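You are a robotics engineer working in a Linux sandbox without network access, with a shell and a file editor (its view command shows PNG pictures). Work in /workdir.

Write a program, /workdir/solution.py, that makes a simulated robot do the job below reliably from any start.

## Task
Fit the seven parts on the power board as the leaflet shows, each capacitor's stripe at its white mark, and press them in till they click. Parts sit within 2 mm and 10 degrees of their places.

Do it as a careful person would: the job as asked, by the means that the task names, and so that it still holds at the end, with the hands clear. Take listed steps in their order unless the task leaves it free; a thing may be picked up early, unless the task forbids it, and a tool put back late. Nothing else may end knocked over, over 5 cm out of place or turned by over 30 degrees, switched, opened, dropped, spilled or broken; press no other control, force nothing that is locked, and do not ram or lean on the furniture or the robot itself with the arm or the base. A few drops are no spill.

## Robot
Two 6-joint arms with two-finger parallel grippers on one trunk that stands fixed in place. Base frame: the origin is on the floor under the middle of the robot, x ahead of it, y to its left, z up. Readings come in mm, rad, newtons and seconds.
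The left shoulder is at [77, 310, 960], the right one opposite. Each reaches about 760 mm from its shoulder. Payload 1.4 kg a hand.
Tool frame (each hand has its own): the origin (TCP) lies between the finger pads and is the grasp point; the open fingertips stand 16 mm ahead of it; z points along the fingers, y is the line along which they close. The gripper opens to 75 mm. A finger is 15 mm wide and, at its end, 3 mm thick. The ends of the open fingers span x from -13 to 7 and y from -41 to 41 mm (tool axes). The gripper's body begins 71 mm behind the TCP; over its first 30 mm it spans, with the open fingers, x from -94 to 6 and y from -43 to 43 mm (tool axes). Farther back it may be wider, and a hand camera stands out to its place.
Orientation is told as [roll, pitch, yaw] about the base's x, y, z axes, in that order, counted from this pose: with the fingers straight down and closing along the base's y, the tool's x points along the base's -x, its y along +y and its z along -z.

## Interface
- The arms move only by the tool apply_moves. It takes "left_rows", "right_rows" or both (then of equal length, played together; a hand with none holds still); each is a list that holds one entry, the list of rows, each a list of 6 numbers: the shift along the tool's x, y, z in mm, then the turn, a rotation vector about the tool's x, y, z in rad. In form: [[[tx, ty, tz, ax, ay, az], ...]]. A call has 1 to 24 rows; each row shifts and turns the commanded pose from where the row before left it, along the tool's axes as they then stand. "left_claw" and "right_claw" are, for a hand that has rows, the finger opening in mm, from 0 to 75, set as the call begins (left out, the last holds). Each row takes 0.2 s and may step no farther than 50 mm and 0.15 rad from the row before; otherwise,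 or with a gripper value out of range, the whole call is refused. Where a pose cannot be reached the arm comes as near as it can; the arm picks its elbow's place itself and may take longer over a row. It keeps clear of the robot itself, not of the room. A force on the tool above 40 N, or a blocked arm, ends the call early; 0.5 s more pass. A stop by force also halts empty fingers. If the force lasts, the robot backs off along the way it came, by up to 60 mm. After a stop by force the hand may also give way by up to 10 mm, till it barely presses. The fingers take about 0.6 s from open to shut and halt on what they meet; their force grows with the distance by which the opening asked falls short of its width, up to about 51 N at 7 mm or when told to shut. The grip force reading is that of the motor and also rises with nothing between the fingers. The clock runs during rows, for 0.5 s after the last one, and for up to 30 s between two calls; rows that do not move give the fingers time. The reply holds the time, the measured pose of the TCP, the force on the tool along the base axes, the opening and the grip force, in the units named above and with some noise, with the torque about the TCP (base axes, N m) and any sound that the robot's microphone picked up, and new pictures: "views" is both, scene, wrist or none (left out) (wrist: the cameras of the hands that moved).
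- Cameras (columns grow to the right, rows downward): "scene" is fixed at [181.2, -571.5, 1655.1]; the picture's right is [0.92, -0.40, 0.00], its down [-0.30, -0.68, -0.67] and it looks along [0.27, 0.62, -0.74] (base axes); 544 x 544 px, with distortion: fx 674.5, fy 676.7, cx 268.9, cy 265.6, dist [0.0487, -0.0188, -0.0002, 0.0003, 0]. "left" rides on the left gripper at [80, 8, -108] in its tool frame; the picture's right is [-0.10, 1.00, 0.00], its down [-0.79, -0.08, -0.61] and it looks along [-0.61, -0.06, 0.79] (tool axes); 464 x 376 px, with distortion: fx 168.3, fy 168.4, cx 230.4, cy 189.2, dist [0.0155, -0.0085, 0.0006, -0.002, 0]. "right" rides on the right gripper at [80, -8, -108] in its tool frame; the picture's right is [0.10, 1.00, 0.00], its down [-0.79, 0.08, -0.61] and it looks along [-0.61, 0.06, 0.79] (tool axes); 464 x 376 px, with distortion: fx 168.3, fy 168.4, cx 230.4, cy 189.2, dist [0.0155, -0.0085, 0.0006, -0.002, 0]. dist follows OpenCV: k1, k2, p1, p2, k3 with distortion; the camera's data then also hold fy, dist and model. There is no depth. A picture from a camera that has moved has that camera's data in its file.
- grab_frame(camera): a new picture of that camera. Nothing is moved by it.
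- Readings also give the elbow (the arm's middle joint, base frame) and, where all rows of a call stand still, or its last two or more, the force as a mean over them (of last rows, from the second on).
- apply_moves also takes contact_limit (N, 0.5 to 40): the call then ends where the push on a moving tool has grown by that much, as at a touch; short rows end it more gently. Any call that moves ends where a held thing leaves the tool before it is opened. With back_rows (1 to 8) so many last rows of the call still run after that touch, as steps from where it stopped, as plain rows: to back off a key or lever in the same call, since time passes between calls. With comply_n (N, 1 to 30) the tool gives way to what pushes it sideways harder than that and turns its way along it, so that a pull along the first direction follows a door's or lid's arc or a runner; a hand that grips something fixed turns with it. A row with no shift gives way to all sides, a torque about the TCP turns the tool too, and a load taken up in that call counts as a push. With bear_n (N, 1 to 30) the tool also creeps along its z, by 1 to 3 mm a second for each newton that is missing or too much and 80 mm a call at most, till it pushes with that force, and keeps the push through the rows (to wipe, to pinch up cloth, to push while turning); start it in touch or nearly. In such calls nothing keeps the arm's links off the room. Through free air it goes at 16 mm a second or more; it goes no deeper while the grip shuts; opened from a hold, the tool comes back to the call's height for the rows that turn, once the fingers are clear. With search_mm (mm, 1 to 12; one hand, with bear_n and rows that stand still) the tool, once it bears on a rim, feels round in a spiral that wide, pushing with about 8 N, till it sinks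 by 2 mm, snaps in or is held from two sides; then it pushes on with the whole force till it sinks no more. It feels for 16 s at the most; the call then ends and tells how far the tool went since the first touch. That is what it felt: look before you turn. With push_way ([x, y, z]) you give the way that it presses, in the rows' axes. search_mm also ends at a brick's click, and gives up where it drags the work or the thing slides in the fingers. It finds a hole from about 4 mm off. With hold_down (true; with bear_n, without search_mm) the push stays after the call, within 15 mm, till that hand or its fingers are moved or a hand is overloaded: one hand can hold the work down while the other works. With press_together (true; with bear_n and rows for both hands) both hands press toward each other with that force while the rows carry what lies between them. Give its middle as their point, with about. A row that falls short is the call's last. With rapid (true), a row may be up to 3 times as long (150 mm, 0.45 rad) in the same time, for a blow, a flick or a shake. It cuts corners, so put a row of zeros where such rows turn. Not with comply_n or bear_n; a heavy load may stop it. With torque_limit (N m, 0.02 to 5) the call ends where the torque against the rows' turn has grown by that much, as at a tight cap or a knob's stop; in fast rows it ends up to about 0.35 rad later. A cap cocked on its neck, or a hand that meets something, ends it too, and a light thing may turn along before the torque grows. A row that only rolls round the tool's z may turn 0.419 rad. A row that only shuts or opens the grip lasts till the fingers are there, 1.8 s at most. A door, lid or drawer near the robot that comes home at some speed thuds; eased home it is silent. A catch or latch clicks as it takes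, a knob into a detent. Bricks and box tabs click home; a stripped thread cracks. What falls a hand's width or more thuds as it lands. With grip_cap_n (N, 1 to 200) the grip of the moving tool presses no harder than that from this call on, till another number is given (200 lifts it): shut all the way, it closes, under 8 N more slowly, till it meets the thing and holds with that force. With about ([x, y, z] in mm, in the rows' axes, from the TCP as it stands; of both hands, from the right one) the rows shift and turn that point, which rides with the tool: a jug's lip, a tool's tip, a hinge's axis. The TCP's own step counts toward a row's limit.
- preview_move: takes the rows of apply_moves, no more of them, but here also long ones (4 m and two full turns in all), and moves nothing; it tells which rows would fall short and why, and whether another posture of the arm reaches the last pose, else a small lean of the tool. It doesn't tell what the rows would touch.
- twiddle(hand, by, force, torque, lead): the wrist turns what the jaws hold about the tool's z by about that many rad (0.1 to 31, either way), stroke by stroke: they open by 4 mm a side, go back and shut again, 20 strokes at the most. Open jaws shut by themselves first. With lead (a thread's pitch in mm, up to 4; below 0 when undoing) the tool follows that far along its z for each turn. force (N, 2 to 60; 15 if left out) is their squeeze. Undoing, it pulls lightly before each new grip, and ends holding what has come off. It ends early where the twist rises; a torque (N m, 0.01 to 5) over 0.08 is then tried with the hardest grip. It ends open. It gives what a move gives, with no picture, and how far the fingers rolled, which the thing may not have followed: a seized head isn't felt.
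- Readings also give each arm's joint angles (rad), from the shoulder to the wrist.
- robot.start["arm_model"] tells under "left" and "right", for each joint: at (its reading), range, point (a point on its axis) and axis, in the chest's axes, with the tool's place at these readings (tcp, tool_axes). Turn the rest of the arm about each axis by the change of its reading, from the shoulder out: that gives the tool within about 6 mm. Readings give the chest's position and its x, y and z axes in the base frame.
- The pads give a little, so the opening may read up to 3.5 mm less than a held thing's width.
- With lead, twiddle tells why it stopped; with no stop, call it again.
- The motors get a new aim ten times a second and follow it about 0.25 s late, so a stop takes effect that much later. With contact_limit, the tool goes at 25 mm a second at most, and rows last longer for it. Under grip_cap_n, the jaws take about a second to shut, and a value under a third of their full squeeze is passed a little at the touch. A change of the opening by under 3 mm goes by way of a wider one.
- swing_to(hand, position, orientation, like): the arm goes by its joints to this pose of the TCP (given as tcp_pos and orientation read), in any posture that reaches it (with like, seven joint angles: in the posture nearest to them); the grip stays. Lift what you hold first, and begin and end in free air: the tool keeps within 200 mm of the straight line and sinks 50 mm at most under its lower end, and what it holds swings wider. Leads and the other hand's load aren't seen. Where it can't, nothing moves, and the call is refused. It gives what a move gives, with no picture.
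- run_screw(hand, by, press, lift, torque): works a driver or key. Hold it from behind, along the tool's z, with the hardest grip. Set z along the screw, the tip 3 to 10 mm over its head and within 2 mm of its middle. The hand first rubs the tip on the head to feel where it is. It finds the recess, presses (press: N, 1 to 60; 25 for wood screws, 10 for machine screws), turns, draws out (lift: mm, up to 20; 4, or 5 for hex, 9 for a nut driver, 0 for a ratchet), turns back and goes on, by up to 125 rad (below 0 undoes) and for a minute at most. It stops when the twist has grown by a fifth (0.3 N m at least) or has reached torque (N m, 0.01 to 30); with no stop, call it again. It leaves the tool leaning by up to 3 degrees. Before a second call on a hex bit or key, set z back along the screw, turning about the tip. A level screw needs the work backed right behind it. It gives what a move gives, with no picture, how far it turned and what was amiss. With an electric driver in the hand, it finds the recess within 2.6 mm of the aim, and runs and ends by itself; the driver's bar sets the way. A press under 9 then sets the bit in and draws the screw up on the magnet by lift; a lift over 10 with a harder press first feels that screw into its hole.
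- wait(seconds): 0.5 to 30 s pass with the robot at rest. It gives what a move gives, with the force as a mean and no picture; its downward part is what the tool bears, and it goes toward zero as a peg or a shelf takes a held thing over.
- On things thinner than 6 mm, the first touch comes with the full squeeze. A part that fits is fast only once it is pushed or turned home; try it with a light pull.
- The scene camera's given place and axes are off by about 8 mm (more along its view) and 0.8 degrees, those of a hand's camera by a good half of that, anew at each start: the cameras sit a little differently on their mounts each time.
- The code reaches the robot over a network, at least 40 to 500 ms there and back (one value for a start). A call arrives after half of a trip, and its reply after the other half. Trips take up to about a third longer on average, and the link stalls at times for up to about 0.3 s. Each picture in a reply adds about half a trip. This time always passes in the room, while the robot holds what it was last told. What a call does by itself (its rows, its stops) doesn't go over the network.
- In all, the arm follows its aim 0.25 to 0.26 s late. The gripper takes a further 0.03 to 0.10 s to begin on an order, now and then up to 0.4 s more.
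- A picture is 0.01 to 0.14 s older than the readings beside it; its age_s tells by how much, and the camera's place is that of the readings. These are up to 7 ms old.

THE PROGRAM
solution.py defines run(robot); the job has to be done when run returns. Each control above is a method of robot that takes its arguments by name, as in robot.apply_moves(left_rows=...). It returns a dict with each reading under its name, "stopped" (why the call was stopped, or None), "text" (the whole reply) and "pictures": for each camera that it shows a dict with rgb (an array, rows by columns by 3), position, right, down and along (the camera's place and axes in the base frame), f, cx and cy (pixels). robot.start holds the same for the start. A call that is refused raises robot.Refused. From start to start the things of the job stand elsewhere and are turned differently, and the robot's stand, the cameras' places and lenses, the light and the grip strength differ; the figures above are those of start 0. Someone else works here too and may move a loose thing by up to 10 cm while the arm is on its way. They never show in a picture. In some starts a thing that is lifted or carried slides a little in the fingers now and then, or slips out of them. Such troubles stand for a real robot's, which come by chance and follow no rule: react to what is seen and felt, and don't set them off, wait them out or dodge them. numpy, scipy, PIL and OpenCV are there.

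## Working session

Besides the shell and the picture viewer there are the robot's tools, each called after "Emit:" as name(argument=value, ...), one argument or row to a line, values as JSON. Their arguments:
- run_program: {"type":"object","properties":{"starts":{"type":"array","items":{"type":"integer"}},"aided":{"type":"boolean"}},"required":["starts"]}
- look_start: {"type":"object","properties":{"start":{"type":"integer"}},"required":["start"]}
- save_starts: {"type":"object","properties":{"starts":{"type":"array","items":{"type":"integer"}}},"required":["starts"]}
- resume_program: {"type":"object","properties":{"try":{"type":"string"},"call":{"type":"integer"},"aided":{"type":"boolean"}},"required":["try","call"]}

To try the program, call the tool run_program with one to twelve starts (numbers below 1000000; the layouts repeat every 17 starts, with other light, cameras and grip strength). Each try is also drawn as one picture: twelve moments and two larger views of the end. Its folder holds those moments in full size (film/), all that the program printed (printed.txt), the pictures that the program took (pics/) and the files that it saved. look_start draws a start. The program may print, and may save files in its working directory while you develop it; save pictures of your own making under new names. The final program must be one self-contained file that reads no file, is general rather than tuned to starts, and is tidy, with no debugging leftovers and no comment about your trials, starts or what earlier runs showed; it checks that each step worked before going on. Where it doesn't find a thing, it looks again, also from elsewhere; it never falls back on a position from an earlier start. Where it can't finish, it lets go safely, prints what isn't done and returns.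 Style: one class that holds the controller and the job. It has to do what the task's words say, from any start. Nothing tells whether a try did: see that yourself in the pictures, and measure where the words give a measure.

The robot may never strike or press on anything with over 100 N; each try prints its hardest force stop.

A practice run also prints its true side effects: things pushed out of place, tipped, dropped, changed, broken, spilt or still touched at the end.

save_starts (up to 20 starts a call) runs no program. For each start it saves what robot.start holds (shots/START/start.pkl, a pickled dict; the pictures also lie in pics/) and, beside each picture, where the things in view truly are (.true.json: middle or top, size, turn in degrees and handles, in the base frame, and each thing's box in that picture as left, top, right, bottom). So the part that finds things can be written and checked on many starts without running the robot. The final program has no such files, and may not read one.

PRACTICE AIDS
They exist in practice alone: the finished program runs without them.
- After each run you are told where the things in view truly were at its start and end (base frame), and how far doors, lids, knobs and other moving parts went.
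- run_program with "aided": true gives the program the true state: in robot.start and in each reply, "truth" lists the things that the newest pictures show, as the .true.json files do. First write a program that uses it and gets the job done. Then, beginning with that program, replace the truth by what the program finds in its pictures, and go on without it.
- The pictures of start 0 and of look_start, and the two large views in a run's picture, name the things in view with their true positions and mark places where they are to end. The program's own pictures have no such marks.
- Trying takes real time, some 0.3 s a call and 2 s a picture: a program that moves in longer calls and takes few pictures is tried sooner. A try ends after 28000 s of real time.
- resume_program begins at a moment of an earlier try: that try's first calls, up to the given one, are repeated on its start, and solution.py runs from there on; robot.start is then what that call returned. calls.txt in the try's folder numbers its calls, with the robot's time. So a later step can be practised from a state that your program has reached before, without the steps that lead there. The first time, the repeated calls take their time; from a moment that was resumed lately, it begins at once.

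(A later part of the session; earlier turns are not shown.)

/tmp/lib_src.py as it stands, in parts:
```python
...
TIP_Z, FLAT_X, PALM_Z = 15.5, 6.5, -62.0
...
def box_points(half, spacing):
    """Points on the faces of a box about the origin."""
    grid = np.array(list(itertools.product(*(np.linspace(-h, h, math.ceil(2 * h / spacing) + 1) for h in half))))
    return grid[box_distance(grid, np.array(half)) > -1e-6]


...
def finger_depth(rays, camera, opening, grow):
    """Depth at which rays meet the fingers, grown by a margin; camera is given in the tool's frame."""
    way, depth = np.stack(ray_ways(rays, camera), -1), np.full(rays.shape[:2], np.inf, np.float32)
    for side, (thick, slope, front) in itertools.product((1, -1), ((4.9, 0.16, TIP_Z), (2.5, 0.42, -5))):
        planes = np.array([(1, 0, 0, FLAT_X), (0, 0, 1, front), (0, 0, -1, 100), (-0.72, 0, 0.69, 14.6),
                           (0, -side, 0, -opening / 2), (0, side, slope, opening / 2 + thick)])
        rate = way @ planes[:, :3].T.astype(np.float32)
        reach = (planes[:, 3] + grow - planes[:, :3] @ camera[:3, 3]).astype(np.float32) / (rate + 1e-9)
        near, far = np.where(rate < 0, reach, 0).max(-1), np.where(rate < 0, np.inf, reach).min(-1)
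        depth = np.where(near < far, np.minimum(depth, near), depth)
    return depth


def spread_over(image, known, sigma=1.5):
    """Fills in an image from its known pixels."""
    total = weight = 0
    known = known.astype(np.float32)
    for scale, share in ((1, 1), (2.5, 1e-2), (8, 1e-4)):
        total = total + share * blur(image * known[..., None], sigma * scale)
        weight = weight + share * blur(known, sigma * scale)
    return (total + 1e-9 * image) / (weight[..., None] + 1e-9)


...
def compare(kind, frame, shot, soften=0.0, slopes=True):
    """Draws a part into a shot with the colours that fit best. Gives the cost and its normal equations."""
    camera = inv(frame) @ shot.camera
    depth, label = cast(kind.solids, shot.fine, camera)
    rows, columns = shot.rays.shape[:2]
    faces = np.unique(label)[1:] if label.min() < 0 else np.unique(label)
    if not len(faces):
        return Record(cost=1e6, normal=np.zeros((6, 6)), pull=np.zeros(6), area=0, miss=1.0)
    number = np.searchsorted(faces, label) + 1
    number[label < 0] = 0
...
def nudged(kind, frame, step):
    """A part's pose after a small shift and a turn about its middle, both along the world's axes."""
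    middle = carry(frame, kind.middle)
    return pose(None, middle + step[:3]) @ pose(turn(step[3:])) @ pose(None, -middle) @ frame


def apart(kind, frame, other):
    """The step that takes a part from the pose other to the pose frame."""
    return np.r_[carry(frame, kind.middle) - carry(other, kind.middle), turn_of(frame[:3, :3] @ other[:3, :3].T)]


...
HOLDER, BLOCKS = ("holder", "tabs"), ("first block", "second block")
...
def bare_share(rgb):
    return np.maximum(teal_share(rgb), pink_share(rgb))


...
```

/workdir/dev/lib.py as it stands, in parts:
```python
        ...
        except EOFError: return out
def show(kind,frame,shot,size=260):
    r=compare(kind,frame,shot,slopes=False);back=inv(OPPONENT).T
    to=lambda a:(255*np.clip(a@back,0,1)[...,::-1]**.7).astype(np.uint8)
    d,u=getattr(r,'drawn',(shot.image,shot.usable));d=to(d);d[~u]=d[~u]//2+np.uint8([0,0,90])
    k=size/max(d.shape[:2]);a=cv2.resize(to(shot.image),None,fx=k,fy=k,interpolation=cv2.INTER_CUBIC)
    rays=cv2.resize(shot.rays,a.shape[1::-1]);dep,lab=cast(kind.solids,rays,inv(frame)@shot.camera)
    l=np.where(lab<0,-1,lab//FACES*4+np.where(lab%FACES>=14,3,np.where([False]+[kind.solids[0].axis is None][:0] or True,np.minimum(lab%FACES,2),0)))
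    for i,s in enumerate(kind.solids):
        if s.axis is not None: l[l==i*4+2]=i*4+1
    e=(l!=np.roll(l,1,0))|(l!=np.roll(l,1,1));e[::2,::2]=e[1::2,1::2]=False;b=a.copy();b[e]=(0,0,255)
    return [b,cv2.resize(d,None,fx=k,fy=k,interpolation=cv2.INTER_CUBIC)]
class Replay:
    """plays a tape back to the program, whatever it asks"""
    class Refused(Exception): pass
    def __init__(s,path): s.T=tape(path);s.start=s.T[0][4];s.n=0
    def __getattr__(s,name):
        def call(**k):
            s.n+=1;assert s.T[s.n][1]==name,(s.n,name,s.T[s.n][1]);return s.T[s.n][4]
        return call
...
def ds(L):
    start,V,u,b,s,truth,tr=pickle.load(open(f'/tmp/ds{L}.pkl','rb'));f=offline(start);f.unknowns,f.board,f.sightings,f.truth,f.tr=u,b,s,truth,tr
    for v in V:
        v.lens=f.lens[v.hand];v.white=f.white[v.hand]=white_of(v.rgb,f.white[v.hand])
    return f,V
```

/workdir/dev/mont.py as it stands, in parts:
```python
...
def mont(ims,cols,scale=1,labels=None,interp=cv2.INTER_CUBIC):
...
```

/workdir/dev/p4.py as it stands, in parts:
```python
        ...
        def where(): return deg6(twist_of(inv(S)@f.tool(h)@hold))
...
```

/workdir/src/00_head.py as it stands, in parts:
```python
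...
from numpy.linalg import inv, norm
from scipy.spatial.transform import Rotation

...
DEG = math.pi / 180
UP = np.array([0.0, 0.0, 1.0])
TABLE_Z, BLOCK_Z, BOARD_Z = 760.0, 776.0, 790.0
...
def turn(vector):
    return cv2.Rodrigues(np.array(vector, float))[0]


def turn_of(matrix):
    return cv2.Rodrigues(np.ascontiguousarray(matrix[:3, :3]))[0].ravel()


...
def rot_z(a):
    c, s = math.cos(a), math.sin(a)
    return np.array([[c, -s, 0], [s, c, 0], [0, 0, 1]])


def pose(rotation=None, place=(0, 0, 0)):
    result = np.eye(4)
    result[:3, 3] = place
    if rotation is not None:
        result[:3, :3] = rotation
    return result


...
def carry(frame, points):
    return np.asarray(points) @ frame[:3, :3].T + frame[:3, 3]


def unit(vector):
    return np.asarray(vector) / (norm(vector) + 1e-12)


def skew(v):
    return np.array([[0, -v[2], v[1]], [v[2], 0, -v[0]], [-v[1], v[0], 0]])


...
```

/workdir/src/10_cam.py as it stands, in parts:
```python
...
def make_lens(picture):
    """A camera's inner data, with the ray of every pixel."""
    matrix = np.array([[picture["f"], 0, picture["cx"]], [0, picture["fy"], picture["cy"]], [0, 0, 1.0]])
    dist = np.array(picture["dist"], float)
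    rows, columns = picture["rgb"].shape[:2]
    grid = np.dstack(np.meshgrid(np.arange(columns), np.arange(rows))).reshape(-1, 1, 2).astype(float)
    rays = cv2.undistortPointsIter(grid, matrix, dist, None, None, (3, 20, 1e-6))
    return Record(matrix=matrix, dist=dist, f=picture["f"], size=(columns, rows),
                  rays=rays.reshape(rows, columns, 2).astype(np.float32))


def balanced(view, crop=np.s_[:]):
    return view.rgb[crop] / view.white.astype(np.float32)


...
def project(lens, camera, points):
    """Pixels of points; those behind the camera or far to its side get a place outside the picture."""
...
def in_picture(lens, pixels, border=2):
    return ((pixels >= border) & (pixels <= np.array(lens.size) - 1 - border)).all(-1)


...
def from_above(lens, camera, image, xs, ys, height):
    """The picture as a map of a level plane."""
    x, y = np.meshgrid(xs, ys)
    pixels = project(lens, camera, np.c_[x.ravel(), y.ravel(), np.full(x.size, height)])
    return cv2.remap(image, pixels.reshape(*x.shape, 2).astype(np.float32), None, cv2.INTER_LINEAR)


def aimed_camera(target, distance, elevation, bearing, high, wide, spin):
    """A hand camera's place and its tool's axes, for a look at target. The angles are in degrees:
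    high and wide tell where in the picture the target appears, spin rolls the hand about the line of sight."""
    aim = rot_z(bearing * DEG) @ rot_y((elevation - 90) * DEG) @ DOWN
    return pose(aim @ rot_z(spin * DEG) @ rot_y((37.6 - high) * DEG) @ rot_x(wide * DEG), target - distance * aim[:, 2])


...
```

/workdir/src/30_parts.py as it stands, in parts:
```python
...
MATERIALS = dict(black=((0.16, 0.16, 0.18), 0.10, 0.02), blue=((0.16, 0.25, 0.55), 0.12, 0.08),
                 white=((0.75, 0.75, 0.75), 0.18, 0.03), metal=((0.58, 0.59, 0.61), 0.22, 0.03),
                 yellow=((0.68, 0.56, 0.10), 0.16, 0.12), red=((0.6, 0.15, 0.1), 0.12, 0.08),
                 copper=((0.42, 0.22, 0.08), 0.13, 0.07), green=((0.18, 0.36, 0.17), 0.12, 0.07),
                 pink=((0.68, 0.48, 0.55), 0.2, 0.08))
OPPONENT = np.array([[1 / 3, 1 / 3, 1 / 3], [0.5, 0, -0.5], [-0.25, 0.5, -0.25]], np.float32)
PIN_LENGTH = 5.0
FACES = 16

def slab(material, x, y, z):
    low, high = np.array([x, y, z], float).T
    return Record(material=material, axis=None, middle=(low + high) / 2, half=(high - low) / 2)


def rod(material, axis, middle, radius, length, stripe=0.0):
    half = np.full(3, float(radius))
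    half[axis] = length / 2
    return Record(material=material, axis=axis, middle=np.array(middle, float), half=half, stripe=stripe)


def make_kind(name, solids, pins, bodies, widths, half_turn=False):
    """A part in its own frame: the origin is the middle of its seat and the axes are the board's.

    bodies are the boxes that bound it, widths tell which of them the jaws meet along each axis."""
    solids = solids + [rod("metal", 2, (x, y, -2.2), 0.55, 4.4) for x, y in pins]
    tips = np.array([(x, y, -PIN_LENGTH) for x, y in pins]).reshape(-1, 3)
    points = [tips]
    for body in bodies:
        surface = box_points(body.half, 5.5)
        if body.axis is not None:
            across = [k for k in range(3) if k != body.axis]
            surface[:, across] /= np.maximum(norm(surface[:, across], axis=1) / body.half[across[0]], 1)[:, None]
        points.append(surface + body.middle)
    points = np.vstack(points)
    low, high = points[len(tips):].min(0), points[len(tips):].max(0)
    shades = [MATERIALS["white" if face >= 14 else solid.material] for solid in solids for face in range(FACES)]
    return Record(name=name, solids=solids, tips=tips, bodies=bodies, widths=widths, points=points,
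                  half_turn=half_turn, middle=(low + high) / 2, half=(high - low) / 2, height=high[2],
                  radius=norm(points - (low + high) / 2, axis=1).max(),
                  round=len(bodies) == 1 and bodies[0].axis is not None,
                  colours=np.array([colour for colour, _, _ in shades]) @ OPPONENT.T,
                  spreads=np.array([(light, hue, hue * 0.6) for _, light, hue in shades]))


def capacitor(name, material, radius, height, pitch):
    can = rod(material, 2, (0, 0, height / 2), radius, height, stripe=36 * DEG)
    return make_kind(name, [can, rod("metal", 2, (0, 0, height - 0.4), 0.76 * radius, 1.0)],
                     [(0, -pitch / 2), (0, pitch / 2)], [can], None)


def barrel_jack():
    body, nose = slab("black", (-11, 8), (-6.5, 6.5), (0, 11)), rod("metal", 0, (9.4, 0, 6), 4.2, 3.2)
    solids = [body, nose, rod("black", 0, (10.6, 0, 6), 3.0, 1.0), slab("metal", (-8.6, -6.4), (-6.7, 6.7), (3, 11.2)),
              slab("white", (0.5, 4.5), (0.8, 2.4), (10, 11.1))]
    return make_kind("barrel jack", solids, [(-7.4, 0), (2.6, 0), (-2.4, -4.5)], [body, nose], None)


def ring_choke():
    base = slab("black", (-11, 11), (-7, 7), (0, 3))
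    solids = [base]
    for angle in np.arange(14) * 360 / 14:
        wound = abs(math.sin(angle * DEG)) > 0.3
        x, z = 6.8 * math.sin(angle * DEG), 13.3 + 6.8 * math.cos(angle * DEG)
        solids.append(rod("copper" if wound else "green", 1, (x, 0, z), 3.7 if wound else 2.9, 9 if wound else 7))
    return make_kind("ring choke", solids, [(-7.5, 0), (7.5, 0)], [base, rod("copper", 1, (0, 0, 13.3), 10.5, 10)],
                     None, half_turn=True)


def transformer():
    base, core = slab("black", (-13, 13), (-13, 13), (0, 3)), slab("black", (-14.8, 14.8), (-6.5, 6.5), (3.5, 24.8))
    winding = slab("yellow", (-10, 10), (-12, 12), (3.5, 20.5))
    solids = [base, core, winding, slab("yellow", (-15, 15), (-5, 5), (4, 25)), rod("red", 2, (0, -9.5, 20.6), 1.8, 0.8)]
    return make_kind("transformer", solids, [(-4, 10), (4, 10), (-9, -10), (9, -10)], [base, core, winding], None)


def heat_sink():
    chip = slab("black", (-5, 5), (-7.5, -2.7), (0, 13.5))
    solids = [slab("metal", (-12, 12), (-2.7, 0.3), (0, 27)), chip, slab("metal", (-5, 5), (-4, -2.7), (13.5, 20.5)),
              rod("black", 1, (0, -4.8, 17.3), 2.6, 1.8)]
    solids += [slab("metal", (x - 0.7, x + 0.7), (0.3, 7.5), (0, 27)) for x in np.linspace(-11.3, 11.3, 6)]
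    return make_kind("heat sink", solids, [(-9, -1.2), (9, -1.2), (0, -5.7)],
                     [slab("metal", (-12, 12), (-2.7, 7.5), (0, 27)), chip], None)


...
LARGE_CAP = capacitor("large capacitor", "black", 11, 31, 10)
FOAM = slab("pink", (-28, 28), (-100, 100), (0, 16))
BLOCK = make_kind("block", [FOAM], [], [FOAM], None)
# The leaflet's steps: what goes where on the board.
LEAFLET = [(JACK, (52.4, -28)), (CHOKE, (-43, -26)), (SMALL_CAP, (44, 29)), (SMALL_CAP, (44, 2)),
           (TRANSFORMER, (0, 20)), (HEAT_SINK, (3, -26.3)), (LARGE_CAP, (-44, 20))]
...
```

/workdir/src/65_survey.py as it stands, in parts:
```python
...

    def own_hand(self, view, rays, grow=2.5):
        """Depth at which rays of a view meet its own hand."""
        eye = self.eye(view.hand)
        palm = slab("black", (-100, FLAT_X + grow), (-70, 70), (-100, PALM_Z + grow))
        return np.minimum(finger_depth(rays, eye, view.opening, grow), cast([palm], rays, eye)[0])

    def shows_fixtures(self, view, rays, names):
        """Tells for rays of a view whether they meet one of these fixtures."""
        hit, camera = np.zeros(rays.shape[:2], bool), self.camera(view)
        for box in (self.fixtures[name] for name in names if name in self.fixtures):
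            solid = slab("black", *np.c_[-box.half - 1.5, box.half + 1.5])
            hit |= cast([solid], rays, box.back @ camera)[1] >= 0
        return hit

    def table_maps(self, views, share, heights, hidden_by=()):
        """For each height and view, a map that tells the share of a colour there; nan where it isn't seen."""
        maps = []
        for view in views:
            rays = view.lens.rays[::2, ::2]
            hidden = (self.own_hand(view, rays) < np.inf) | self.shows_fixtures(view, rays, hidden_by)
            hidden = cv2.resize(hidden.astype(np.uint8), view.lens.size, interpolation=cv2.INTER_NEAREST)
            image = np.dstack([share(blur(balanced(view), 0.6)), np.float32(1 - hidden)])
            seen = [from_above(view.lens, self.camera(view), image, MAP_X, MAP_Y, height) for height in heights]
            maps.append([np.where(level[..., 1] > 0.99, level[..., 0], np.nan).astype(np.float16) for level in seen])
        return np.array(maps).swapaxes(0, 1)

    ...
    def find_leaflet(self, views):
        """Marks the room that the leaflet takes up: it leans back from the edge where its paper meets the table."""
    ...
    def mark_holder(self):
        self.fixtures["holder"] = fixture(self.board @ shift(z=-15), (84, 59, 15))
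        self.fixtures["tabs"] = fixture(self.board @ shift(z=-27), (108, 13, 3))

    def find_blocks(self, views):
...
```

View /tmp/m.png

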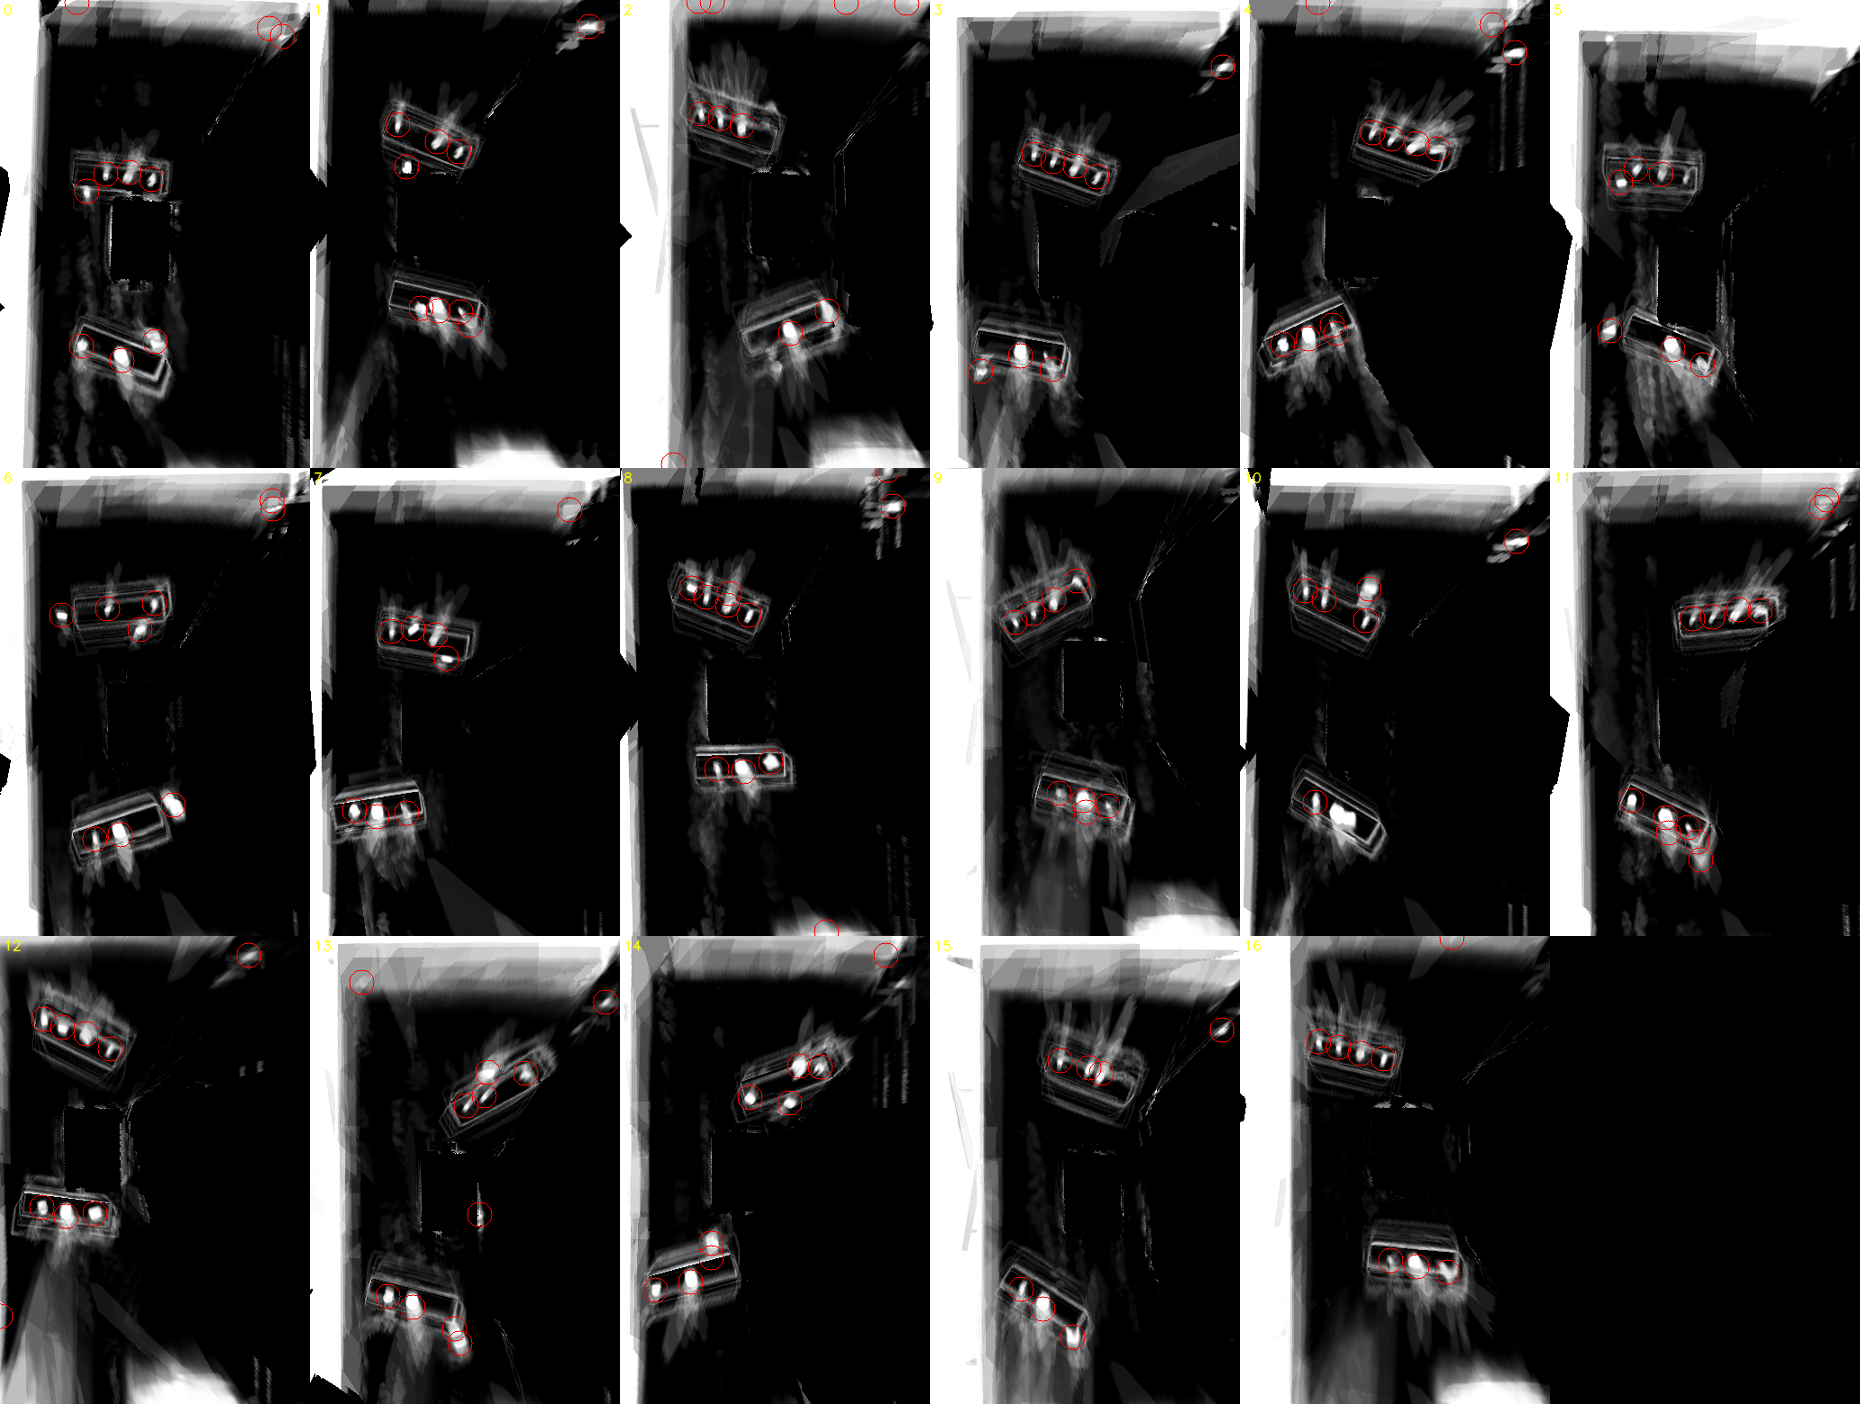

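```bash
cd /workdir; python3 - <<'E'
p='/workdir/src/10_cam.py';s=open(p).read()
s=s.replace('''    return Record(matrix=matrix, dist=dist, f=picture["f"], size=(columns, rows),
''','''    straight = cv2.initUndistortRectifyMap(matrix, dist, None, matrix, (columns, rows), cv2.CV_32FC1)
    return Record(matrix=matrix, dist=dist, f=picture["f"], size=(columns, rows), straight=straight,
''')
a=s.index("    x, y = np.meshgrid(xs, ys)");b=s.index("def aimed_camera")
s=s[:a]+'''    cells = np.c_[(xs[1] - xs[0], 0, 0), (0, ys[1] - ys[0], 0), (xs[0], ys[0], height) - camera[:3, 3]]
    warp = lens.matrix @ camera[:3, :3].T @ cells
    result = cv2.warpPerspective(cv2.remap(image, *lens.straight, cv2.INTER_LINEAR), warp, (len(xs), len(ys)),
                                 flags=cv2.INTER_LINEAR | cv2.WARP_INVERSE_MAP)
    result[warp[2, 0] * np.arange(len(xs)) + warp[2, 1] * np.arange(len(ys))[:, None] + warp[2, 2] < 1] = 0
    return result


'''+s[b:]
s=s.replace('''def balanced(view, crop=np.s_[:]):
    return view.rgb[crop] / view.white.astype(np.float32)''','''def balanced(view):
    return view.rgb / view.white.astype(np.float32)''')
open(p,'w').write(s)
p='/workdir/src/00_head.py';s=open(p).read()
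s=s.replace("from scipy.spatial.transform import Rotation","from scipy.spatial import ConvexHull\nfrom scipy.spatial.transform import Rotation")
s=s.replace('''def skew(v):''','''def turn_between(a, b):
    """The shortest turn that takes direction a to direction b."""
    axis = np.cross(a, b)
    if norm(axis) < 1e-9:
        axis = 1e-12 * np.cross(a, (0.6, 0.8, 0.1))
    return turn(axis / norm(axis) * math.atan2(norm(axis), np.dot(a, b)))


def angle_between(a, b):
    return math.atan2(norm(np.cross(a, b)), np.dot(a, b))


def skew(v):''')
open(p,'w').write(s)
p='/workdir/src/30_parts.py';s=open(p).read()
a=s.index("def make_kind");b=s.index("def capacitor")
s=s[:a]+'''def resting_ways(points, middle):
    """The directions in a part that can point up while it lies on a level face."""
    faces = ConvexHull(points - middle).equations
    feet = -faces[:, :3] * faces[:, 3:]
    steady = (feet @ faces[:, :3].T + faces[:, 3]).max(1) < 0.15
    ways = [UP]
    for face in sorted(faces[steady], key=lambda face: -face[3]):
        if all(angle_between(-face[:3], way) > 25 * DEG for way in ways):
            ways.append(-face[:3])
    return np.array(ways)


def make_kind(name, solids, pins, bodies, half_turn=False):
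    """A part in its own frame: the origin is the middle of its seat and the axes are the board's.

    solids are what is seen of it, bodies the simpler shapes that bound it."""
    solids = solids + [rod("metal", 2, (x, y, -2.2), 0.55, 4.4) for x, y in pins]
    tips = np.array([(x, y, -PIN_LENGTH) for x, y in pins])
    points = [tips]
    for body in bodies:
        surface = box_points(body.half, 5.5)
        if body.axis is not None:
            across = [k for k in range(3) if k != body.axis]
            surface[:, across] /= np.maximum(norm(surface[:, across], axis=1) / body.half[across[0]], 1)[:, None]
        points.append(surface + body.middle)
    points = np.vstack(points)
    low, high = points[len(tips):].min(0), points[len(tips):].max(0)
    middle = (low + high) / 2
    materials = ["white" if face >= STRIPE else solid.material for solid in solids for face in range(FACES)]
    shades = [MATERIALS[material] for material in materials]
    return Record(name=name, solids=solids, tips=tips, bodies=bodies, points=points, half_turn=half_turn,
                  middle=middle, half=(high - low) / 2, height=high[2], radius=norm(points - middle, axis=1).max(),
                  round=len(bodies) == 1 and bodies[0].axis is not None, rests=resting_ways(points, middle),
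                  materials=np.array([list(MATERIALS).index(material) for material in materials]),
                  colours=np.array([colour for colour, _, _ in shades]) @ OPPONENT.T,
                  spreads=np.array([(light, hue, hue * 0.6) for _, light, hue in shades]))


'''+s[b:]
s=s.replace("FACES = 16","FACES, STRIPE = 16, 14")
s=s.replace(", [can], None)",", [can])").replace("[body, nose], None)","[body, nose])").replace("winding], None)","winding])").replace("chip], None)","chip])")
s=s.replace("10.5, 10)],\n                     None, half_turn=True)","10.5, 10)],\n                     half_turn=True)")
s=s.replace('''FOAM = slab("pink", (-28, 28), (-100, 100), (0, 16))
BLOCK = make_kind("block", [FOAM], [], [FOAM], None)
''','')
open(p,'w').write(s)
E
cat > src/40_fit.py <<'E'
# ---------------------------------------------------------------- drawing a part and fitting it to pictures

NOISE = np.array([0.06, 0.035, 0.025], np.float32)
PICTURE_BLUR = 0.85
EVIDENCE = 0.15
SCAN_STEP = 1.4


def ray_ways(rays, camera):
    r = camera[..., None, None, :3, :3].astype(np.float32)
    return [rays[..., 0] * r[..., k, 0] + rays[..., 1] * r[..., k, 1] + r[..., k, 2] for k in range(3)]


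def cast(solids, rays, camera):
    """Depth and face number where each ray meets the solids; camera, or a stack of them, is given in their frame."""
    way = ray_ways(rays, camera)
    per = [1 / np.where(abs(w) < 1e-6, np.float32(1e-6), w) for w in way]
    span = [abs(p) for p in per]
    depth, label = np.full(way[0].shape, np.inf, np.float32), np.full(way[0].shape, -1, np.int16)
    for number, solid in enumerate(solids):
        offset = np.moveaxis(np.float32(solid.middle - camera[..., None, None, :3, 3]), -1, 0)
        half = solid.half.tolist()
        axes = range(3) if solid.axis is None else [solid.axis]
        enter = [offset[k] * per[k] - half[k] * span[k] for k in axes]
        leave = [near + 2 * half[k] * span[k] for near, k in zip(enter, axes)]
        if solid.axis is not None:
            i, j = (k for k in range(3) if k != solid.axis)
            square = way[i] * way[i] + way[j] * way[j] + 1e-9
            aside = way[i] * offset[j] - way[j] * offset[i]
            inside = half[i] ** 2 * square - aside * aside
            middle, chord = (way[i] * offset[i] + way[j] * offset[j]) / square, np.sqrt(abs(inside)) / square
            chord = np.copysign(chord, inside)
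            enter.append(middle - chord)
            leave.append(middle + chord)
        near = functools.reduce(np.maximum, enter)
        hit = (near < functools.reduce(np.minimum, leave)) & (near < depth) & (near > 0)
        face = (near == enter[1])[hit].astype(np.int16)
        if solid.axis is None:
            face[(near == enter[2])[hit]] = 2
        elif half[i] > 4:
            face += face * (3 * np.clip(aside[hit] / np.sqrt(square[hit]) / half[i] + 1, 0, 1.99)).astype(np.int16)
            if solid.stripe:
                x, y, z = ((near * way[k] - offset[k])[hit] for k in range(3))
                striped = (y * math.tan(solid.stripe) < -abs(x)) & (z > 0.01 - half[2])
                face[striped] = STRIPE + (face[striped] > 0)
        depth[hit], label[hit] = near[hit], face + number * FACES
    return depth, label


def finger_depth(rays, camera, opening, grow):
    """Depth at which rays meet the fingers, grown by a margin; camera is given in the tool's frame."""
    way, depth = np.stack(ray_ways(rays, camera)), np.full(rays.shape[:2], np.inf, np.float32)
    for side, (thick, slope, front) in itertools.product((1, -1), ((4.9, 0.16, TIP_Z), (2.5, 0.42, -5))):
        planes = np.array([(1, 0, 0, FLAT_X), (0, 0, 1, front), (0, 0, -1, 100), (-0.72, 0, 0.69, 14.6),
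                           (0, -side, 0, -opening / 2), (0, side, slope, opening / 2 + thick)])
        planes[:, 3] += grow * np.array([1, 1, 1, 1, 0.3, 1])
        rate = np.tensordot(planes[:, :3].astype(np.float32), way, 1)
        reach = np.float32(planes[:, 3] - planes[:, :3] @ camera[:3, 3])[:, None, None] / (rate + 1e-9)
        near, far = np.where(rate < 0, reach, 0).max(0), np.where(rate < 0, np.inf, reach).min(0)
        depth = np.where(near < far, np.minimum(depth, near), depth)
    return depth


def spread_over(image, known, sigma=1.5):
    """Fills in an image from its known pixels."""
    total = weight = 0
    known = known.astype(np.float32)
    for scale, share in ((1, 1), (2.5, 1e-2), (8, 1e-4)):
        total = total + share * blur(image * known[..., None], sigma * scale)
        weight = weight + share * blur(known, sigma * scale)
    return (total + 1e-9 * image) / (weight[..., None] + 1e-9)


def ray_grid(half, f, factor=1):
    steps = ((np.arange((2 * half + 1) * factor) + 0.5) / factor - 0.5 - half) / f
    return np.dstack(np.meshgrid(steps, steps)).astype(np.float32)


def make_shot(view, camera, centre, radius, step):
    """What a camera at the same place would show that looks straight at a ball, with pixels of at least step mm."""
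    local = (centre - camera[:3, 3]) @ camera[:3, :3]
    turned = pose(turn_between(UP, local))
    grain = norm(local) / view.lens.f * max(local[2] / norm(local), 0.4) ** 1.5
    step = max(step, 0.9 * grain)
    half, f = math.ceil(radius / step) + 2, norm(local) / step
    rays = ray_grid(half, f)
    pixels = project(view.lens, inv(turned), np.dstack([rays, np.ones(rays.shape[:2])])).reshape(rays.shape)
    smooth = 0.5 * math.sqrt(max((step / grain) ** 2 - 1, 0.1))
    rgb = cv2.remap(blur(balanced(view), smooth), pixels.astype(np.float32), None, cv2.INTER_CUBIC)
    return Record(view=view, camera=camera @ turned, turned=turned, f=f, half=half, step=step, rays=rays,
                  fine=ray_grid(half, f, 2), rgb=rgb, image=rgb @ OPPONENT.T, ground=None, weight=min(step / grain, 1.5),
                  blur=math.hypot(PICTURE_BLUR, smooth) * grain / step, slip=0.7,
                  cover=np.full(rays.shape[:2], np.inf, np.float32), usable=in_picture(view.lens, pixels, 1))


def ground_of(shot, known):
    """What a shot would show without the things in it, given the pixels that show bare ground."""
    filled = np.where(known[..., None], shot.image, spread_over(shot.image, known))
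    return cv2.medianBlur(filled.astype(np.float32), 5)


def misfit(difference, spread=NOISE):
    return np.log1p(((difference / spread) ** 2).sum(-1) / 6)


def scan(kind, turns, shots, centre, offsets):
    """Rates a part in each of the turns with its middle at centre plus each of the offsets. More is better."""
    frames = np.array([pose(rotation, centre - rotation @ kind.middle) for rotation in turns])
    used, total = np.unique(kind.materials), 0
    for shot in shots:
        gains = []
        for colour, light, hue in (list(MATERIALS.values())[number] for number in used):
            spread = np.hypot(NOISE, (light, hue, 0.6 * hue))
            gains.append(misfit(shot.image - shot.ground) - misfit(shot.image - OPPONENT @ colour, spread) - 0.15)
        gains = np.clip(gains, -1, 1).astype(np.float32) * (shot.usable & (shot.cover > shot.f * shot.step + kind.radius))
        size = min(math.ceil(kind.radius / shot.step), shot.half)
        label = cast(kind.solids, ray_grid(size, shot.f), inv(frames) @ shot.camera)[1]
        drawn = np.where(label < 0, -1, kind.materials[label])[:, None] == used[:, None, None]
        local = (centre + offsets - shot.camera[:3, 3]) @ shot.camera[:3, :3]
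        moves = np.rint(local[..., :2] / local[..., 2:] * shot.f).astype(int)
        reach = abs(moves).max()
        rim = reach + size - shot.half
        gains = np.pad(gains, ((0, 0), (rim, rim), (rim, rim))) if rim >= 0 else gains[:, -rim:rim, -rim:rim]
        windows = np.lib.stride_tricks.sliding_window_view(gains, drawn.shape[1:]).reshape((2 * reach + 1) ** 2, -1)
        scores = drawn.reshape(len(frames), -1).astype(np.float32) @ windows.T
        cells = (moves[..., 1] + reach) * (2 * reach + 1) + moves[..., 0] + reach
        total = total + shot.step ** 2 * np.take_along_axis(scores, np.broadcast_to(cells, (len(frames), cells.shape[-1])), 1)
    return total / len(shots)


def compare(kind, frame, shot, soften=0.0, slopes=True):
    """Draws a part into a shot with the colours that fit best. Gives the cost and its normal equations."""
    depth, label = cast(kind.solids, shot.fine, inv(frame) @ shot.camera)
    size = len(shot.rays)
    result = Record(cost=0.0, normal=np.zeros((6, 6)), pull=np.zeros(6), area=0, miss=1.0)
    present = np.bincount(label.ravel() + 1, minlength=1) > 0
    present[0] = True
    faces = np.flatnonzero(present[1:])
    if not len(faces):
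        return result
    pixel = (np.arange(2 * size)[:, None] // 2 * size + np.arange(2 * size) // 2) * (len(faces) + 1)
    shares = np.bincount((pixel + np.cumsum(present)[label + 1] - 1).ravel(), minlength=size * size * (len(faces) + 1))
    shares = blur(shares.reshape(size, size, -1).astype(np.float32) / 4, math.hypot(shot.blur, soften))
    behind, shares = shares[..., :1], shares[..., 1:]
    depth = np.minimum(np.minimum(depth[::2, ::2], depth[1::2, 1::2]), np.minimum(depth[::2, 1::2], depth[1::2, ::2]))
    hidden = (shot.cover < depth) | (shot.cover < np.inf) & (behind[..., 0] > 0.1)
    usable = blur((shot.usable & ~hidden).astype(np.float32), 0.5 + soften) > 0.85
    ground = shot.ground
    if ground is None:
        known = (behind[..., 0] > 0.98) & usable
        ground = np.where(known[..., None], shot.image, spread_over(shot.image, known))
    image, ground = (blur(a, soften) if soften else a for a in (shot.image, ground))
    near = usable & (behind[..., 0] < 0.99)
    if near.sum() < 10:
        return result
    share, wanted = shares[near], (image - behind * ground)[near]
    usual, stiff = kind.colours[faces], 6 * (NOISE / kind.spreads[faces]) ** 2
    weight = np.ones(len(share), np.float32)
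    for _ in range(2):
        gram, target = share.T @ (share * weight[:, None]), (share * weight[:, None]).T @ wanted
        systems = gram + stiff.T[:, :, None] * np.eye(len(faces))
        colours = np.linalg.solve(systems, (target + stiff * usual).T[..., None])[..., 0].T.astype(np.float32)
        miss = (wanted - share @ colours) / NOISE
        weight = 1 / (1 + (miss ** 2).sum(1) / 6)
    odd_colours = (stiff * ((colours - usual) / NOISE) ** 2).sum()
    result.cost = shot.weight * (6 * (-np.log(weight) - misfit((image - ground)[near])).sum() + odd_colours)
    result.area, result.miss = near.sum(), float(-np.log(weight).mean())
    result.drawn = (shares @ colours + behind * ground, usable)  #DBG
    if slopes:
        gy, gx = ((a - b * ground)[near] * (shot.f / NOISE)
                  for a, b in zip(np.gradient(shares @ colours, axis=(0, 1)), np.gradient(1 - behind, axis=(0, 1))))
        solid = depth < np.inf
        z = (blur(np.where(solid, depth, 0), 1.0 + soften) / (blur(solid.astype(np.float32), 1.0 + soften) + 1e-12))[near]
        z = np.maximum(z, 20)[:, None]
        x, y = shot.rays[near].T[..., None]
        push = np.stack([gx / z, gy / z, -(gx * x + gy * y) / z], -1) @ shot.camera[:3, :3].T
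        lever = carry(shot.camera, np.c_[x * z, y * z, z]) - carry(frame, kind.middle)
        slope = -np.concatenate([push, np.cross(lever[:, None], push)], -1)
        for k in range(3):
            weighted = slope[:, k] * weight[:, None]
            shared = share.T @ weighted
            result.normal += shot.weight * (slope[:, k].T @ weighted - shared.T @ np.linalg.solve(systems[k], shared))
            result.pull += shot.weight * weighted.T @ miss[:, k]
    return result


def nudged(kind, frame, step):
    """A part's pose after a small shift and a turn about its middle, both along the world's axes."""
    middle = carry(frame, kind.middle)
    return pose(None, middle + step[:3]) @ pose(turn(step[3:])) @ pose(None, -middle) @ frame


def apart(kind, frame, other):
    """The step that takes a part from the pose other to the pose frame."""
    return np.r_[carry(frame, kind.middle) - carry(other, kind.middle), turn_of(frame[:3, :3] @ other[:3, :3].T)]


def trusting(*spreads):
    return np.diag(1 / np.square(spreads))


def refine(kind, frame, shots, prior, softens):
    """Fits a part's pose to shots, each of which may be off by its slip.

    prior tells, for a pose, the step by which it is off from what is expected and the information on that."""
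    slips = np.zeros((len(shots), 3))
    stiff = np.repeat([1 / shot.slip ** 2 for shot in shots], 3)
    for soften in softens:
        off, trust = prior(frame)
        normal, pull = np.diag(np.r_[[0.03] * 3, [6.0] * 3, stiff]), np.r_[-trust @ off, -stiff * slips.ravel()]
        normal[:6, :6] += trust
        for number, shot in enumerate(shots):
            fit = compare(kind, pose(None, slips[number]) @ frame, shot, soften)
            spread = np.c_[np.eye(6), np.kron(np.eye(len(shots))[number], np.eye(6, 3))]
            normal += EVIDENCE / (1 + soften ** 2) * spread.T @ fit.normal @ spread
            pull += EVIDENCE / (1 + soften ** 2) * spread.T @ fit.pull
        step = np.linalg.solve(normal, pull)
        step *= 1.25 / max(1, norm(step[:3]) / 3, norm(step[3:6]) / 0.25)
        frame, slips = nudged(kind, frame, step[:6]), slips + step[6:].reshape(-1, 3)
    fits = [compare(kind, pose(None, slip) @ frame, shot, slopes=False) for slip, shot in zip(slips, shots)]
    (off, trust), area = prior(frame), sum(fit.area for fit in fits)
    return Record(kind=kind, pose=frame, slips=slips, spread=inv(normal)[:6, :6], area=area,
                  cost=EVIDENCE * sum(fit.cost for fit in fits) + off @ trust @ off + stiff @ slips.ravel() ** 2,
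                  miss=sum(fit.miss * fit.area for fit in fits) / area if area else 9.0)


def resting(kind, frame):
    """The turn about a level axis by which a part is off from lying flat, and the heights it could lie at."""
    up = frame[2, :3]
    way = kind.rests[(kind.rests @ up).argmax()]
    if kind.round and abs(way[2]) < 0.5:
        way = unit(up * (1, 1, 0))
    above = ((kind.middle - kind.points) @ way).max()
    heights = [TABLE_Z + above, BLOCK_Z + above] + [BLOCK_Z + kind.middle[2]] * bool(way[2] > 0.99)
    return turn_of(turn_between(UP, frame[:3, :3] @ way)), np.array(heights)


def lying_prior(kind, tilt, drop):
    """Expects a part to lie flat on the table or on a block, but gives way where it plainly doesn't."""
    def prior(frame):
        lean, heights = resting(kind, frame)
        gaps = carry(frame, kind.middle)[2] - heights
        off = np.r_[0, 0, gaps[abs(gaps).argmin()], lean]
        lean_spread, drop_spread = math.hypot(tilt, norm(lean) / 4), math.hypot(drop, off[2] / 3)
        return off, trusting(1e3, 1e3, drop_spread, lean_spread, lean_spread, 1e3)
    return prior


def distinct(fits, count):
    """The best of the fits that differ from each other."""
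    kept = []
    for fit in sorted(fits, key=lambda fit: fit.cost):
        if len(kept) < count and not any(alike(fit, other) for other in kept):
            kept.append(fit)
    return kept


def alike(fit, other, angle=27 * DEG):
    if fit.kind is not other.kind:
        return False
    steps = [apart(fit.kind, fit.pose @ pose(rot_z(spin)), other.pose) for spin in (0, math.pi)[:1 + fit.kind.half_turn]]
    return any(norm(step[:3]) < 7 and norm(step[3:]) < angle for step in steps)


def lying_guesses(kind, shots, centre, reach, count):
    """The likeliest ways in which a part of this kind lies near centre."""
    ways = list(kind.rests)
    if kind.round:
        ways = [UP, -UP] + [rot_z(spin * DEG) @ (1, 0, 0) for spin in range(0, 360, 60)]
    turns = np.array([rot_z(yaw * DEG) @ turn_between(way, UP) for way in ways for yaw in range(0, 360, 20)])
    steps = np.arange(-reach, reach + 0.1, SCAN_STEP)
    level = np.array([(x, y, 0) for x in steps for y in steps if math.hypot(x, y) <= reach])
    heights = np.repeat([resting(kind, pose(rotation))[1][[0, 1, -1]] for rotation in turns[::18]], 18, 0)
    heights[:, 2] = np.where(heights[:, 2] == heights[:, 1], heights[:, :2].mean(1), heights[:, 2])
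    offsets = (level + (heights - centre[2])[..., None, None] * UP).reshape(len(turns), -1, 3)
    scores = scan(kind, turns, shots, centre, offsets)
    return distinct([Record(kind=kind, cost=-row.max(), pose=pose(rotation, centre + moves[row.argmax()] - rotation @ kind.middle))
                     for rotation, moves, row in zip(turns, offsets, scores) if row.max() > 0.6 * scores.max()], count)


E
cat >> src/65_survey.py <<'E'
    def table_shot(self, view, centre, radius, step):
        """A shot of a place on the table, with the bare table and blocks as its ground."""
        shot = make_shot(view, self.camera(view), centre, radius, step)
        shot.usable &= self.own_hand(view, shot.rays, turned=shot.turned) == np.inf
        shot.usable &= ~self.shows_fixtures(shot.camera, shot.rays, HOLDER + ("leaflet",))
        bare = cv2.morphologyEx((bare_share(shot.rgb) > 0.5).astype(np.uint8), cv2.MORPH_OPEN, np.ones((2, 2))) > 0
        shot.ground = ground_of(shot, bare & shot.usable)
        return shot

    def views_of(self, place, views, count):
        """The views that show a place best, from different sides."""
        options = []
        for view in views:
            camera = self.camera(view)
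            if in_picture(view.lens, project(view.lens, camera, place), 15).all():
                local = (place - camera[:3, 3]) @ camera[:3, :3]
                ray = np.float32(local[:2] / local[2]).reshape(1, 1, 2)
                if self.own_hand(view, ray, 9)[0, 0] == np.inf and not self.shows_fixtures(camera, ray, HOLDER + ("leaflet",))[0, 0]:
                    options.append((view, unit(camera[:3, 3] - place), norm(local)))
        chosen = []
        while options and len(chosen) < count:
            options.sort(key=lambda option: -option[2] * (1 + 1.5 * max([option[1] @ way for _, way, _ in chosen] + [0]) ** 4))
            chosen.append(options.pop())
        return chosen

    def identify(self, place, views, kinds, reach=14.0):
        """Fits parts of these kinds to what lies near a place. Gives the fits, the best first."""
        views = [view for view, _, _ in self.views_of(place, views, 4)]
        if not views:
            return []
        shots = [self.table_shot(view, place, reach + 26, SCAN_STEP) for view in views]
        guesses = [guess for kind in kinds for guess in lying_guesses(kind, shots, place, reach, 5)]
        guesses = [guess for guess in distinct(guesses, 12) if guess.cost < 0.45 * min(other.cost for other in guesses)]
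        self.guesses = guesses  #DBG
        if not guesses:
            return []
        fits = guesses
        for count, step, tilt, drop, softens in ((12, 1.3, 0.15, 3, (0.8, 0, 0, 0)), (4, 0.65, 0.03, 1.2, (0.8, 0, 0, 0))):
            fits = distinct(fits, count)
            middles = np.array([carry(fit.pose, fit.kind.middle) for fit in fits])
            centre = middles.mean(0)
            radius = max(norm(middle - centre) + fit.kind.radius for middle, fit in zip(middles, fits)) + 2
            shots = [self.table_shot(view, centre, radius, step) for view in views]
            fits = [refine(fit.kind, fit.pose, shots, lying_prior(fit.kind, tilt, drop), softens) for fit in fits]
        self.shots = shots  #DBG
        return distinct(fits, 4)

E
python3 - <<'E'
p='/workdir/src/65_survey.py';s=open(p).read()
s=s.replace('''grow=2.5):
        """Depth at which rays of a view meet its own hand."""
        eye = self.eye(view.hand)
''','''grow=2.5, turned=np.eye(4)):
        """Depth at which rays of a view meet its own hand."""
        eye = self.eye(view.hand) @ turned
''')
s=s.replace('''    def shows_fixtures(self, view, rays, names):
        """Tells for rays of a view whether they meet one of these fixtures."""
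        hit, camera = np.zeros(rays.shape[:2], bool), self.camera(view)
''','''    def shows_fixtures(self, camera, rays, names):
        """Tells for a camera's rays whether they meet one of these fixtures."""
        hit = np.zeros(rays.shape[:2], bool)
''').replace("self.shows_fixtures(view, rays, hidden_by)","self.shows_fixtures(self.camera(view), rays, hidden_by)")
open(p,'w').write(s)
p='/workdir/dev/lib.py';s=open(p).read()
a=s.index("def show(");b=s.index("class Replay")
s=s[:a]+'''def show(kind,frame,shot,size=200,both=True):
    r=compare(kind,frame,shot,slopes=False);back=inv(OPPONENT).T
    to=lambda a:(255*np.clip(a@back,0,1)[...,::-1]**.8).astype(np.uint8)
    d,u=getattr(r,'drawn',(shot.image,shot.usable));d=to(d);d[~u]=d[~u]//2+np.uint8([0,0,90])
    a=cv2.resize(to(shot.image),(size,size),interpolation=cv2.INTER_CUBIC)
    g=((np.arange(size)+.5)/size*len(shot.rays)-.5-shot.half)/shot.f
    dep,lab=cast(kind.solids,np.dstack(np.meshgrid(g,g)).astype(np.float32),inv(frame)@shot.camera)
    l=np.where(lab<0,-1,lab//FACES*4+np.where(lab%FACES>=14,3,np.minimum(lab%FACES,2)))
    for i,s in enumerate(kind.solids):
        if s.axis is not None: l[l==i*4+2]=i*4+1
    e=(l!=np.roll(l,1,0))|(l!=np.roll(l,1,1));e[::2,::2]=e[1::2,1::2]=False;b=a.copy();b[e]=(0,255,0)
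    return [b,cv2.resize(d,(size,size),interpolation=cv2.INTER_CUBIC)] if both else [b]
KIND={k.name:k for k,_ in LEAFLET}
def as_truth(fit):
    """centre, tilt of a fit in the truth's terms"""
    k=fit.kind;c=carry(fit.pose,(0,0,(k.height-5)/2));return c,np.degrees(np.arccos(np.clip(fit.pose[2,2],-1,1)))
'''+s[b:]
open(p,'w').write(s)
E
cd dev; cat > t29.py <<'E'
from lib import *
Ls=list(map(int,sys.argv[1:]));ims=[];lab=[]
for L in Ls:
    f,V=ds(L);W=[v for v in V if v.tag!='close'];f.mark_holder();f.find_leaflet(W[2:8]+W[-8:]);f.find_blocks(W[-14:]+W[2:8])
    off=np.mean([f.fixtures[n].pose[:3,3]-min((x['centre'] for k,x in f.tr.items() if 'block' in k),key=lambda c:norm(f.fixtures[n].pose[:3,3]-c)) for n in BLOCKS],0)*(1,1,0)
    out=[]
    for x in f.truth:
        c=np.array(x['centre'])+off;t=time.time();F=f.identify(np.r_[c[:2]+(4,-3),780],[v for v in V if v.hand==('left' if c[1]>0 else 'right') and not(L==14 and v.n>51)],list(KIND.values()));t=time.time()-t
        if not F: print(L,x['name'],'NONE');continue
        b=F[0];cc,tilt=as_truth(b);ok=b.kind.name==x['name'] and abs(tilt-x['tilt'])<12 and norm(cc-c)<9
        print(L,'ok ' if ok else 'BAD',x['name'][:7],x['tilt'],'|',b.kind.name[:7],cc-c,'t%.0f'%tilt,'miss %.2f'%b.miss,[(g.kind.name[:2],int(g.cost),int(as_truth(g)[1])) for g in F[:3]],'%.1fs'%t)
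        out.append((x,F,f.shots))
        for s,sl in list(zip(f.shots,b.slips))[:3]: ims+=show(b.kind,pose(None,sl)@b.pose,s,215,False);lab.append(f'{L} {x["name"][:5]}')
    for x,F,S in out:
        for s in S: s.view=None
        for g in F: g.kind=g.kind.name
    pickle.dump(out,open(f'/tmp/fit{L}.pkl','wb'))
cv2.imwrite(f'/tmp/m{Ls[0]}.png',mont(ims,9,1,lab))
E
export OMP_NUM_THREADS=1 OPENBLAS_NUM_THREADS=1; timeout 500 python3 t29.py 5 6
```

```text
5 ok  barrel  35 | barrel  [ 4.1   3.74 -4.58] t31 miss 0.10 [('ba', -1566, 31), ('ba', -1274, 44), ('ba', -1206, 89)] 4.0s
5 ok  ring ch 95 | ring ch [-0.47  2.21 -1.58] t98 miss 0.18 [('ri', -2079, 98), ('ba', -1377, 169), ('ba', -1289, 88)] 4.7s
5 ok  small c 90 | small c [ 3.55  0.32 -1.3 ] t90 miss 0.09 [('sm', -2789, 89), ('sm', -2722, 89), ('sm', -2716, 89)] 4.0s
5 ok  small c 90 | small c [ 3.82  1.34 -1.39] t90 miss 0.06 [('sm', -2466, 90), ('sm', -2339, 88)] 3.3s
5 ok  transfo 0 | transfo [-3.08 -1.54 -2.28] t1 miss 0.19 [('tr', -13888, 0), ('tr', -13751, 0), ('ri', -8276, 9)] 6.3s
5 heat sink NONE
5 ok  large c 0 | large c [ 3.46  3.86 -2.9 ] t1 miss 0.10 [('la', -5430, 1), ('la', -4843, 0), ('la', -4821, 0)] 4.8s
6 ok  barrel  0 | barrel  [-2.09 -3.41 -0.77] t1 miss 0.13 [('ba', -1569, 0), ('ba', -1261, 88), ('ba', -1250, 177)] 3.3s
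6 ok  ring ch 0 | ring ch [ 5.47  1.76 -2.78] t1 miss 0.26 [('ri', -2392, 1)] 2.6s
6 ok  small c 90 | small c [-0.91  2.21  1.01] t89 miss 0.14 [('sm', -2535, 89), ('sm', -2526, 89), ('sm', -2005, 88)] 3.1s
6 ok  small c 0 | small c [-1.94 -0.63 -0.51] t2 miss 0.13 [('sm', -1984, 1), ('sm', -1727, 177), ('sm', -1674, 178)] 3.6s
6 ok  transfo 0 | transfo [ 7.12 -0.17 -2.4 ] t1 miss 0.19 [('tr', -14228, 0), ('tr', -14111, 0), ('tr', -9180, 89)] 5.5s
6 BAD heat si 108 | heat si [ 3.84 -4.45 -2.54] t71 miss 0.15 [('he', -4888, 71), ('he', -4787, 109), ('he', -3074, 86)] 5.1s
6 ok  large c 180 | large c [-1.91 -1.49 -0.24] t179 miss 0.08 [('la', -2772, 178), ('la', -2709, 1), ('la', -2638, 179)] 4.6s
```

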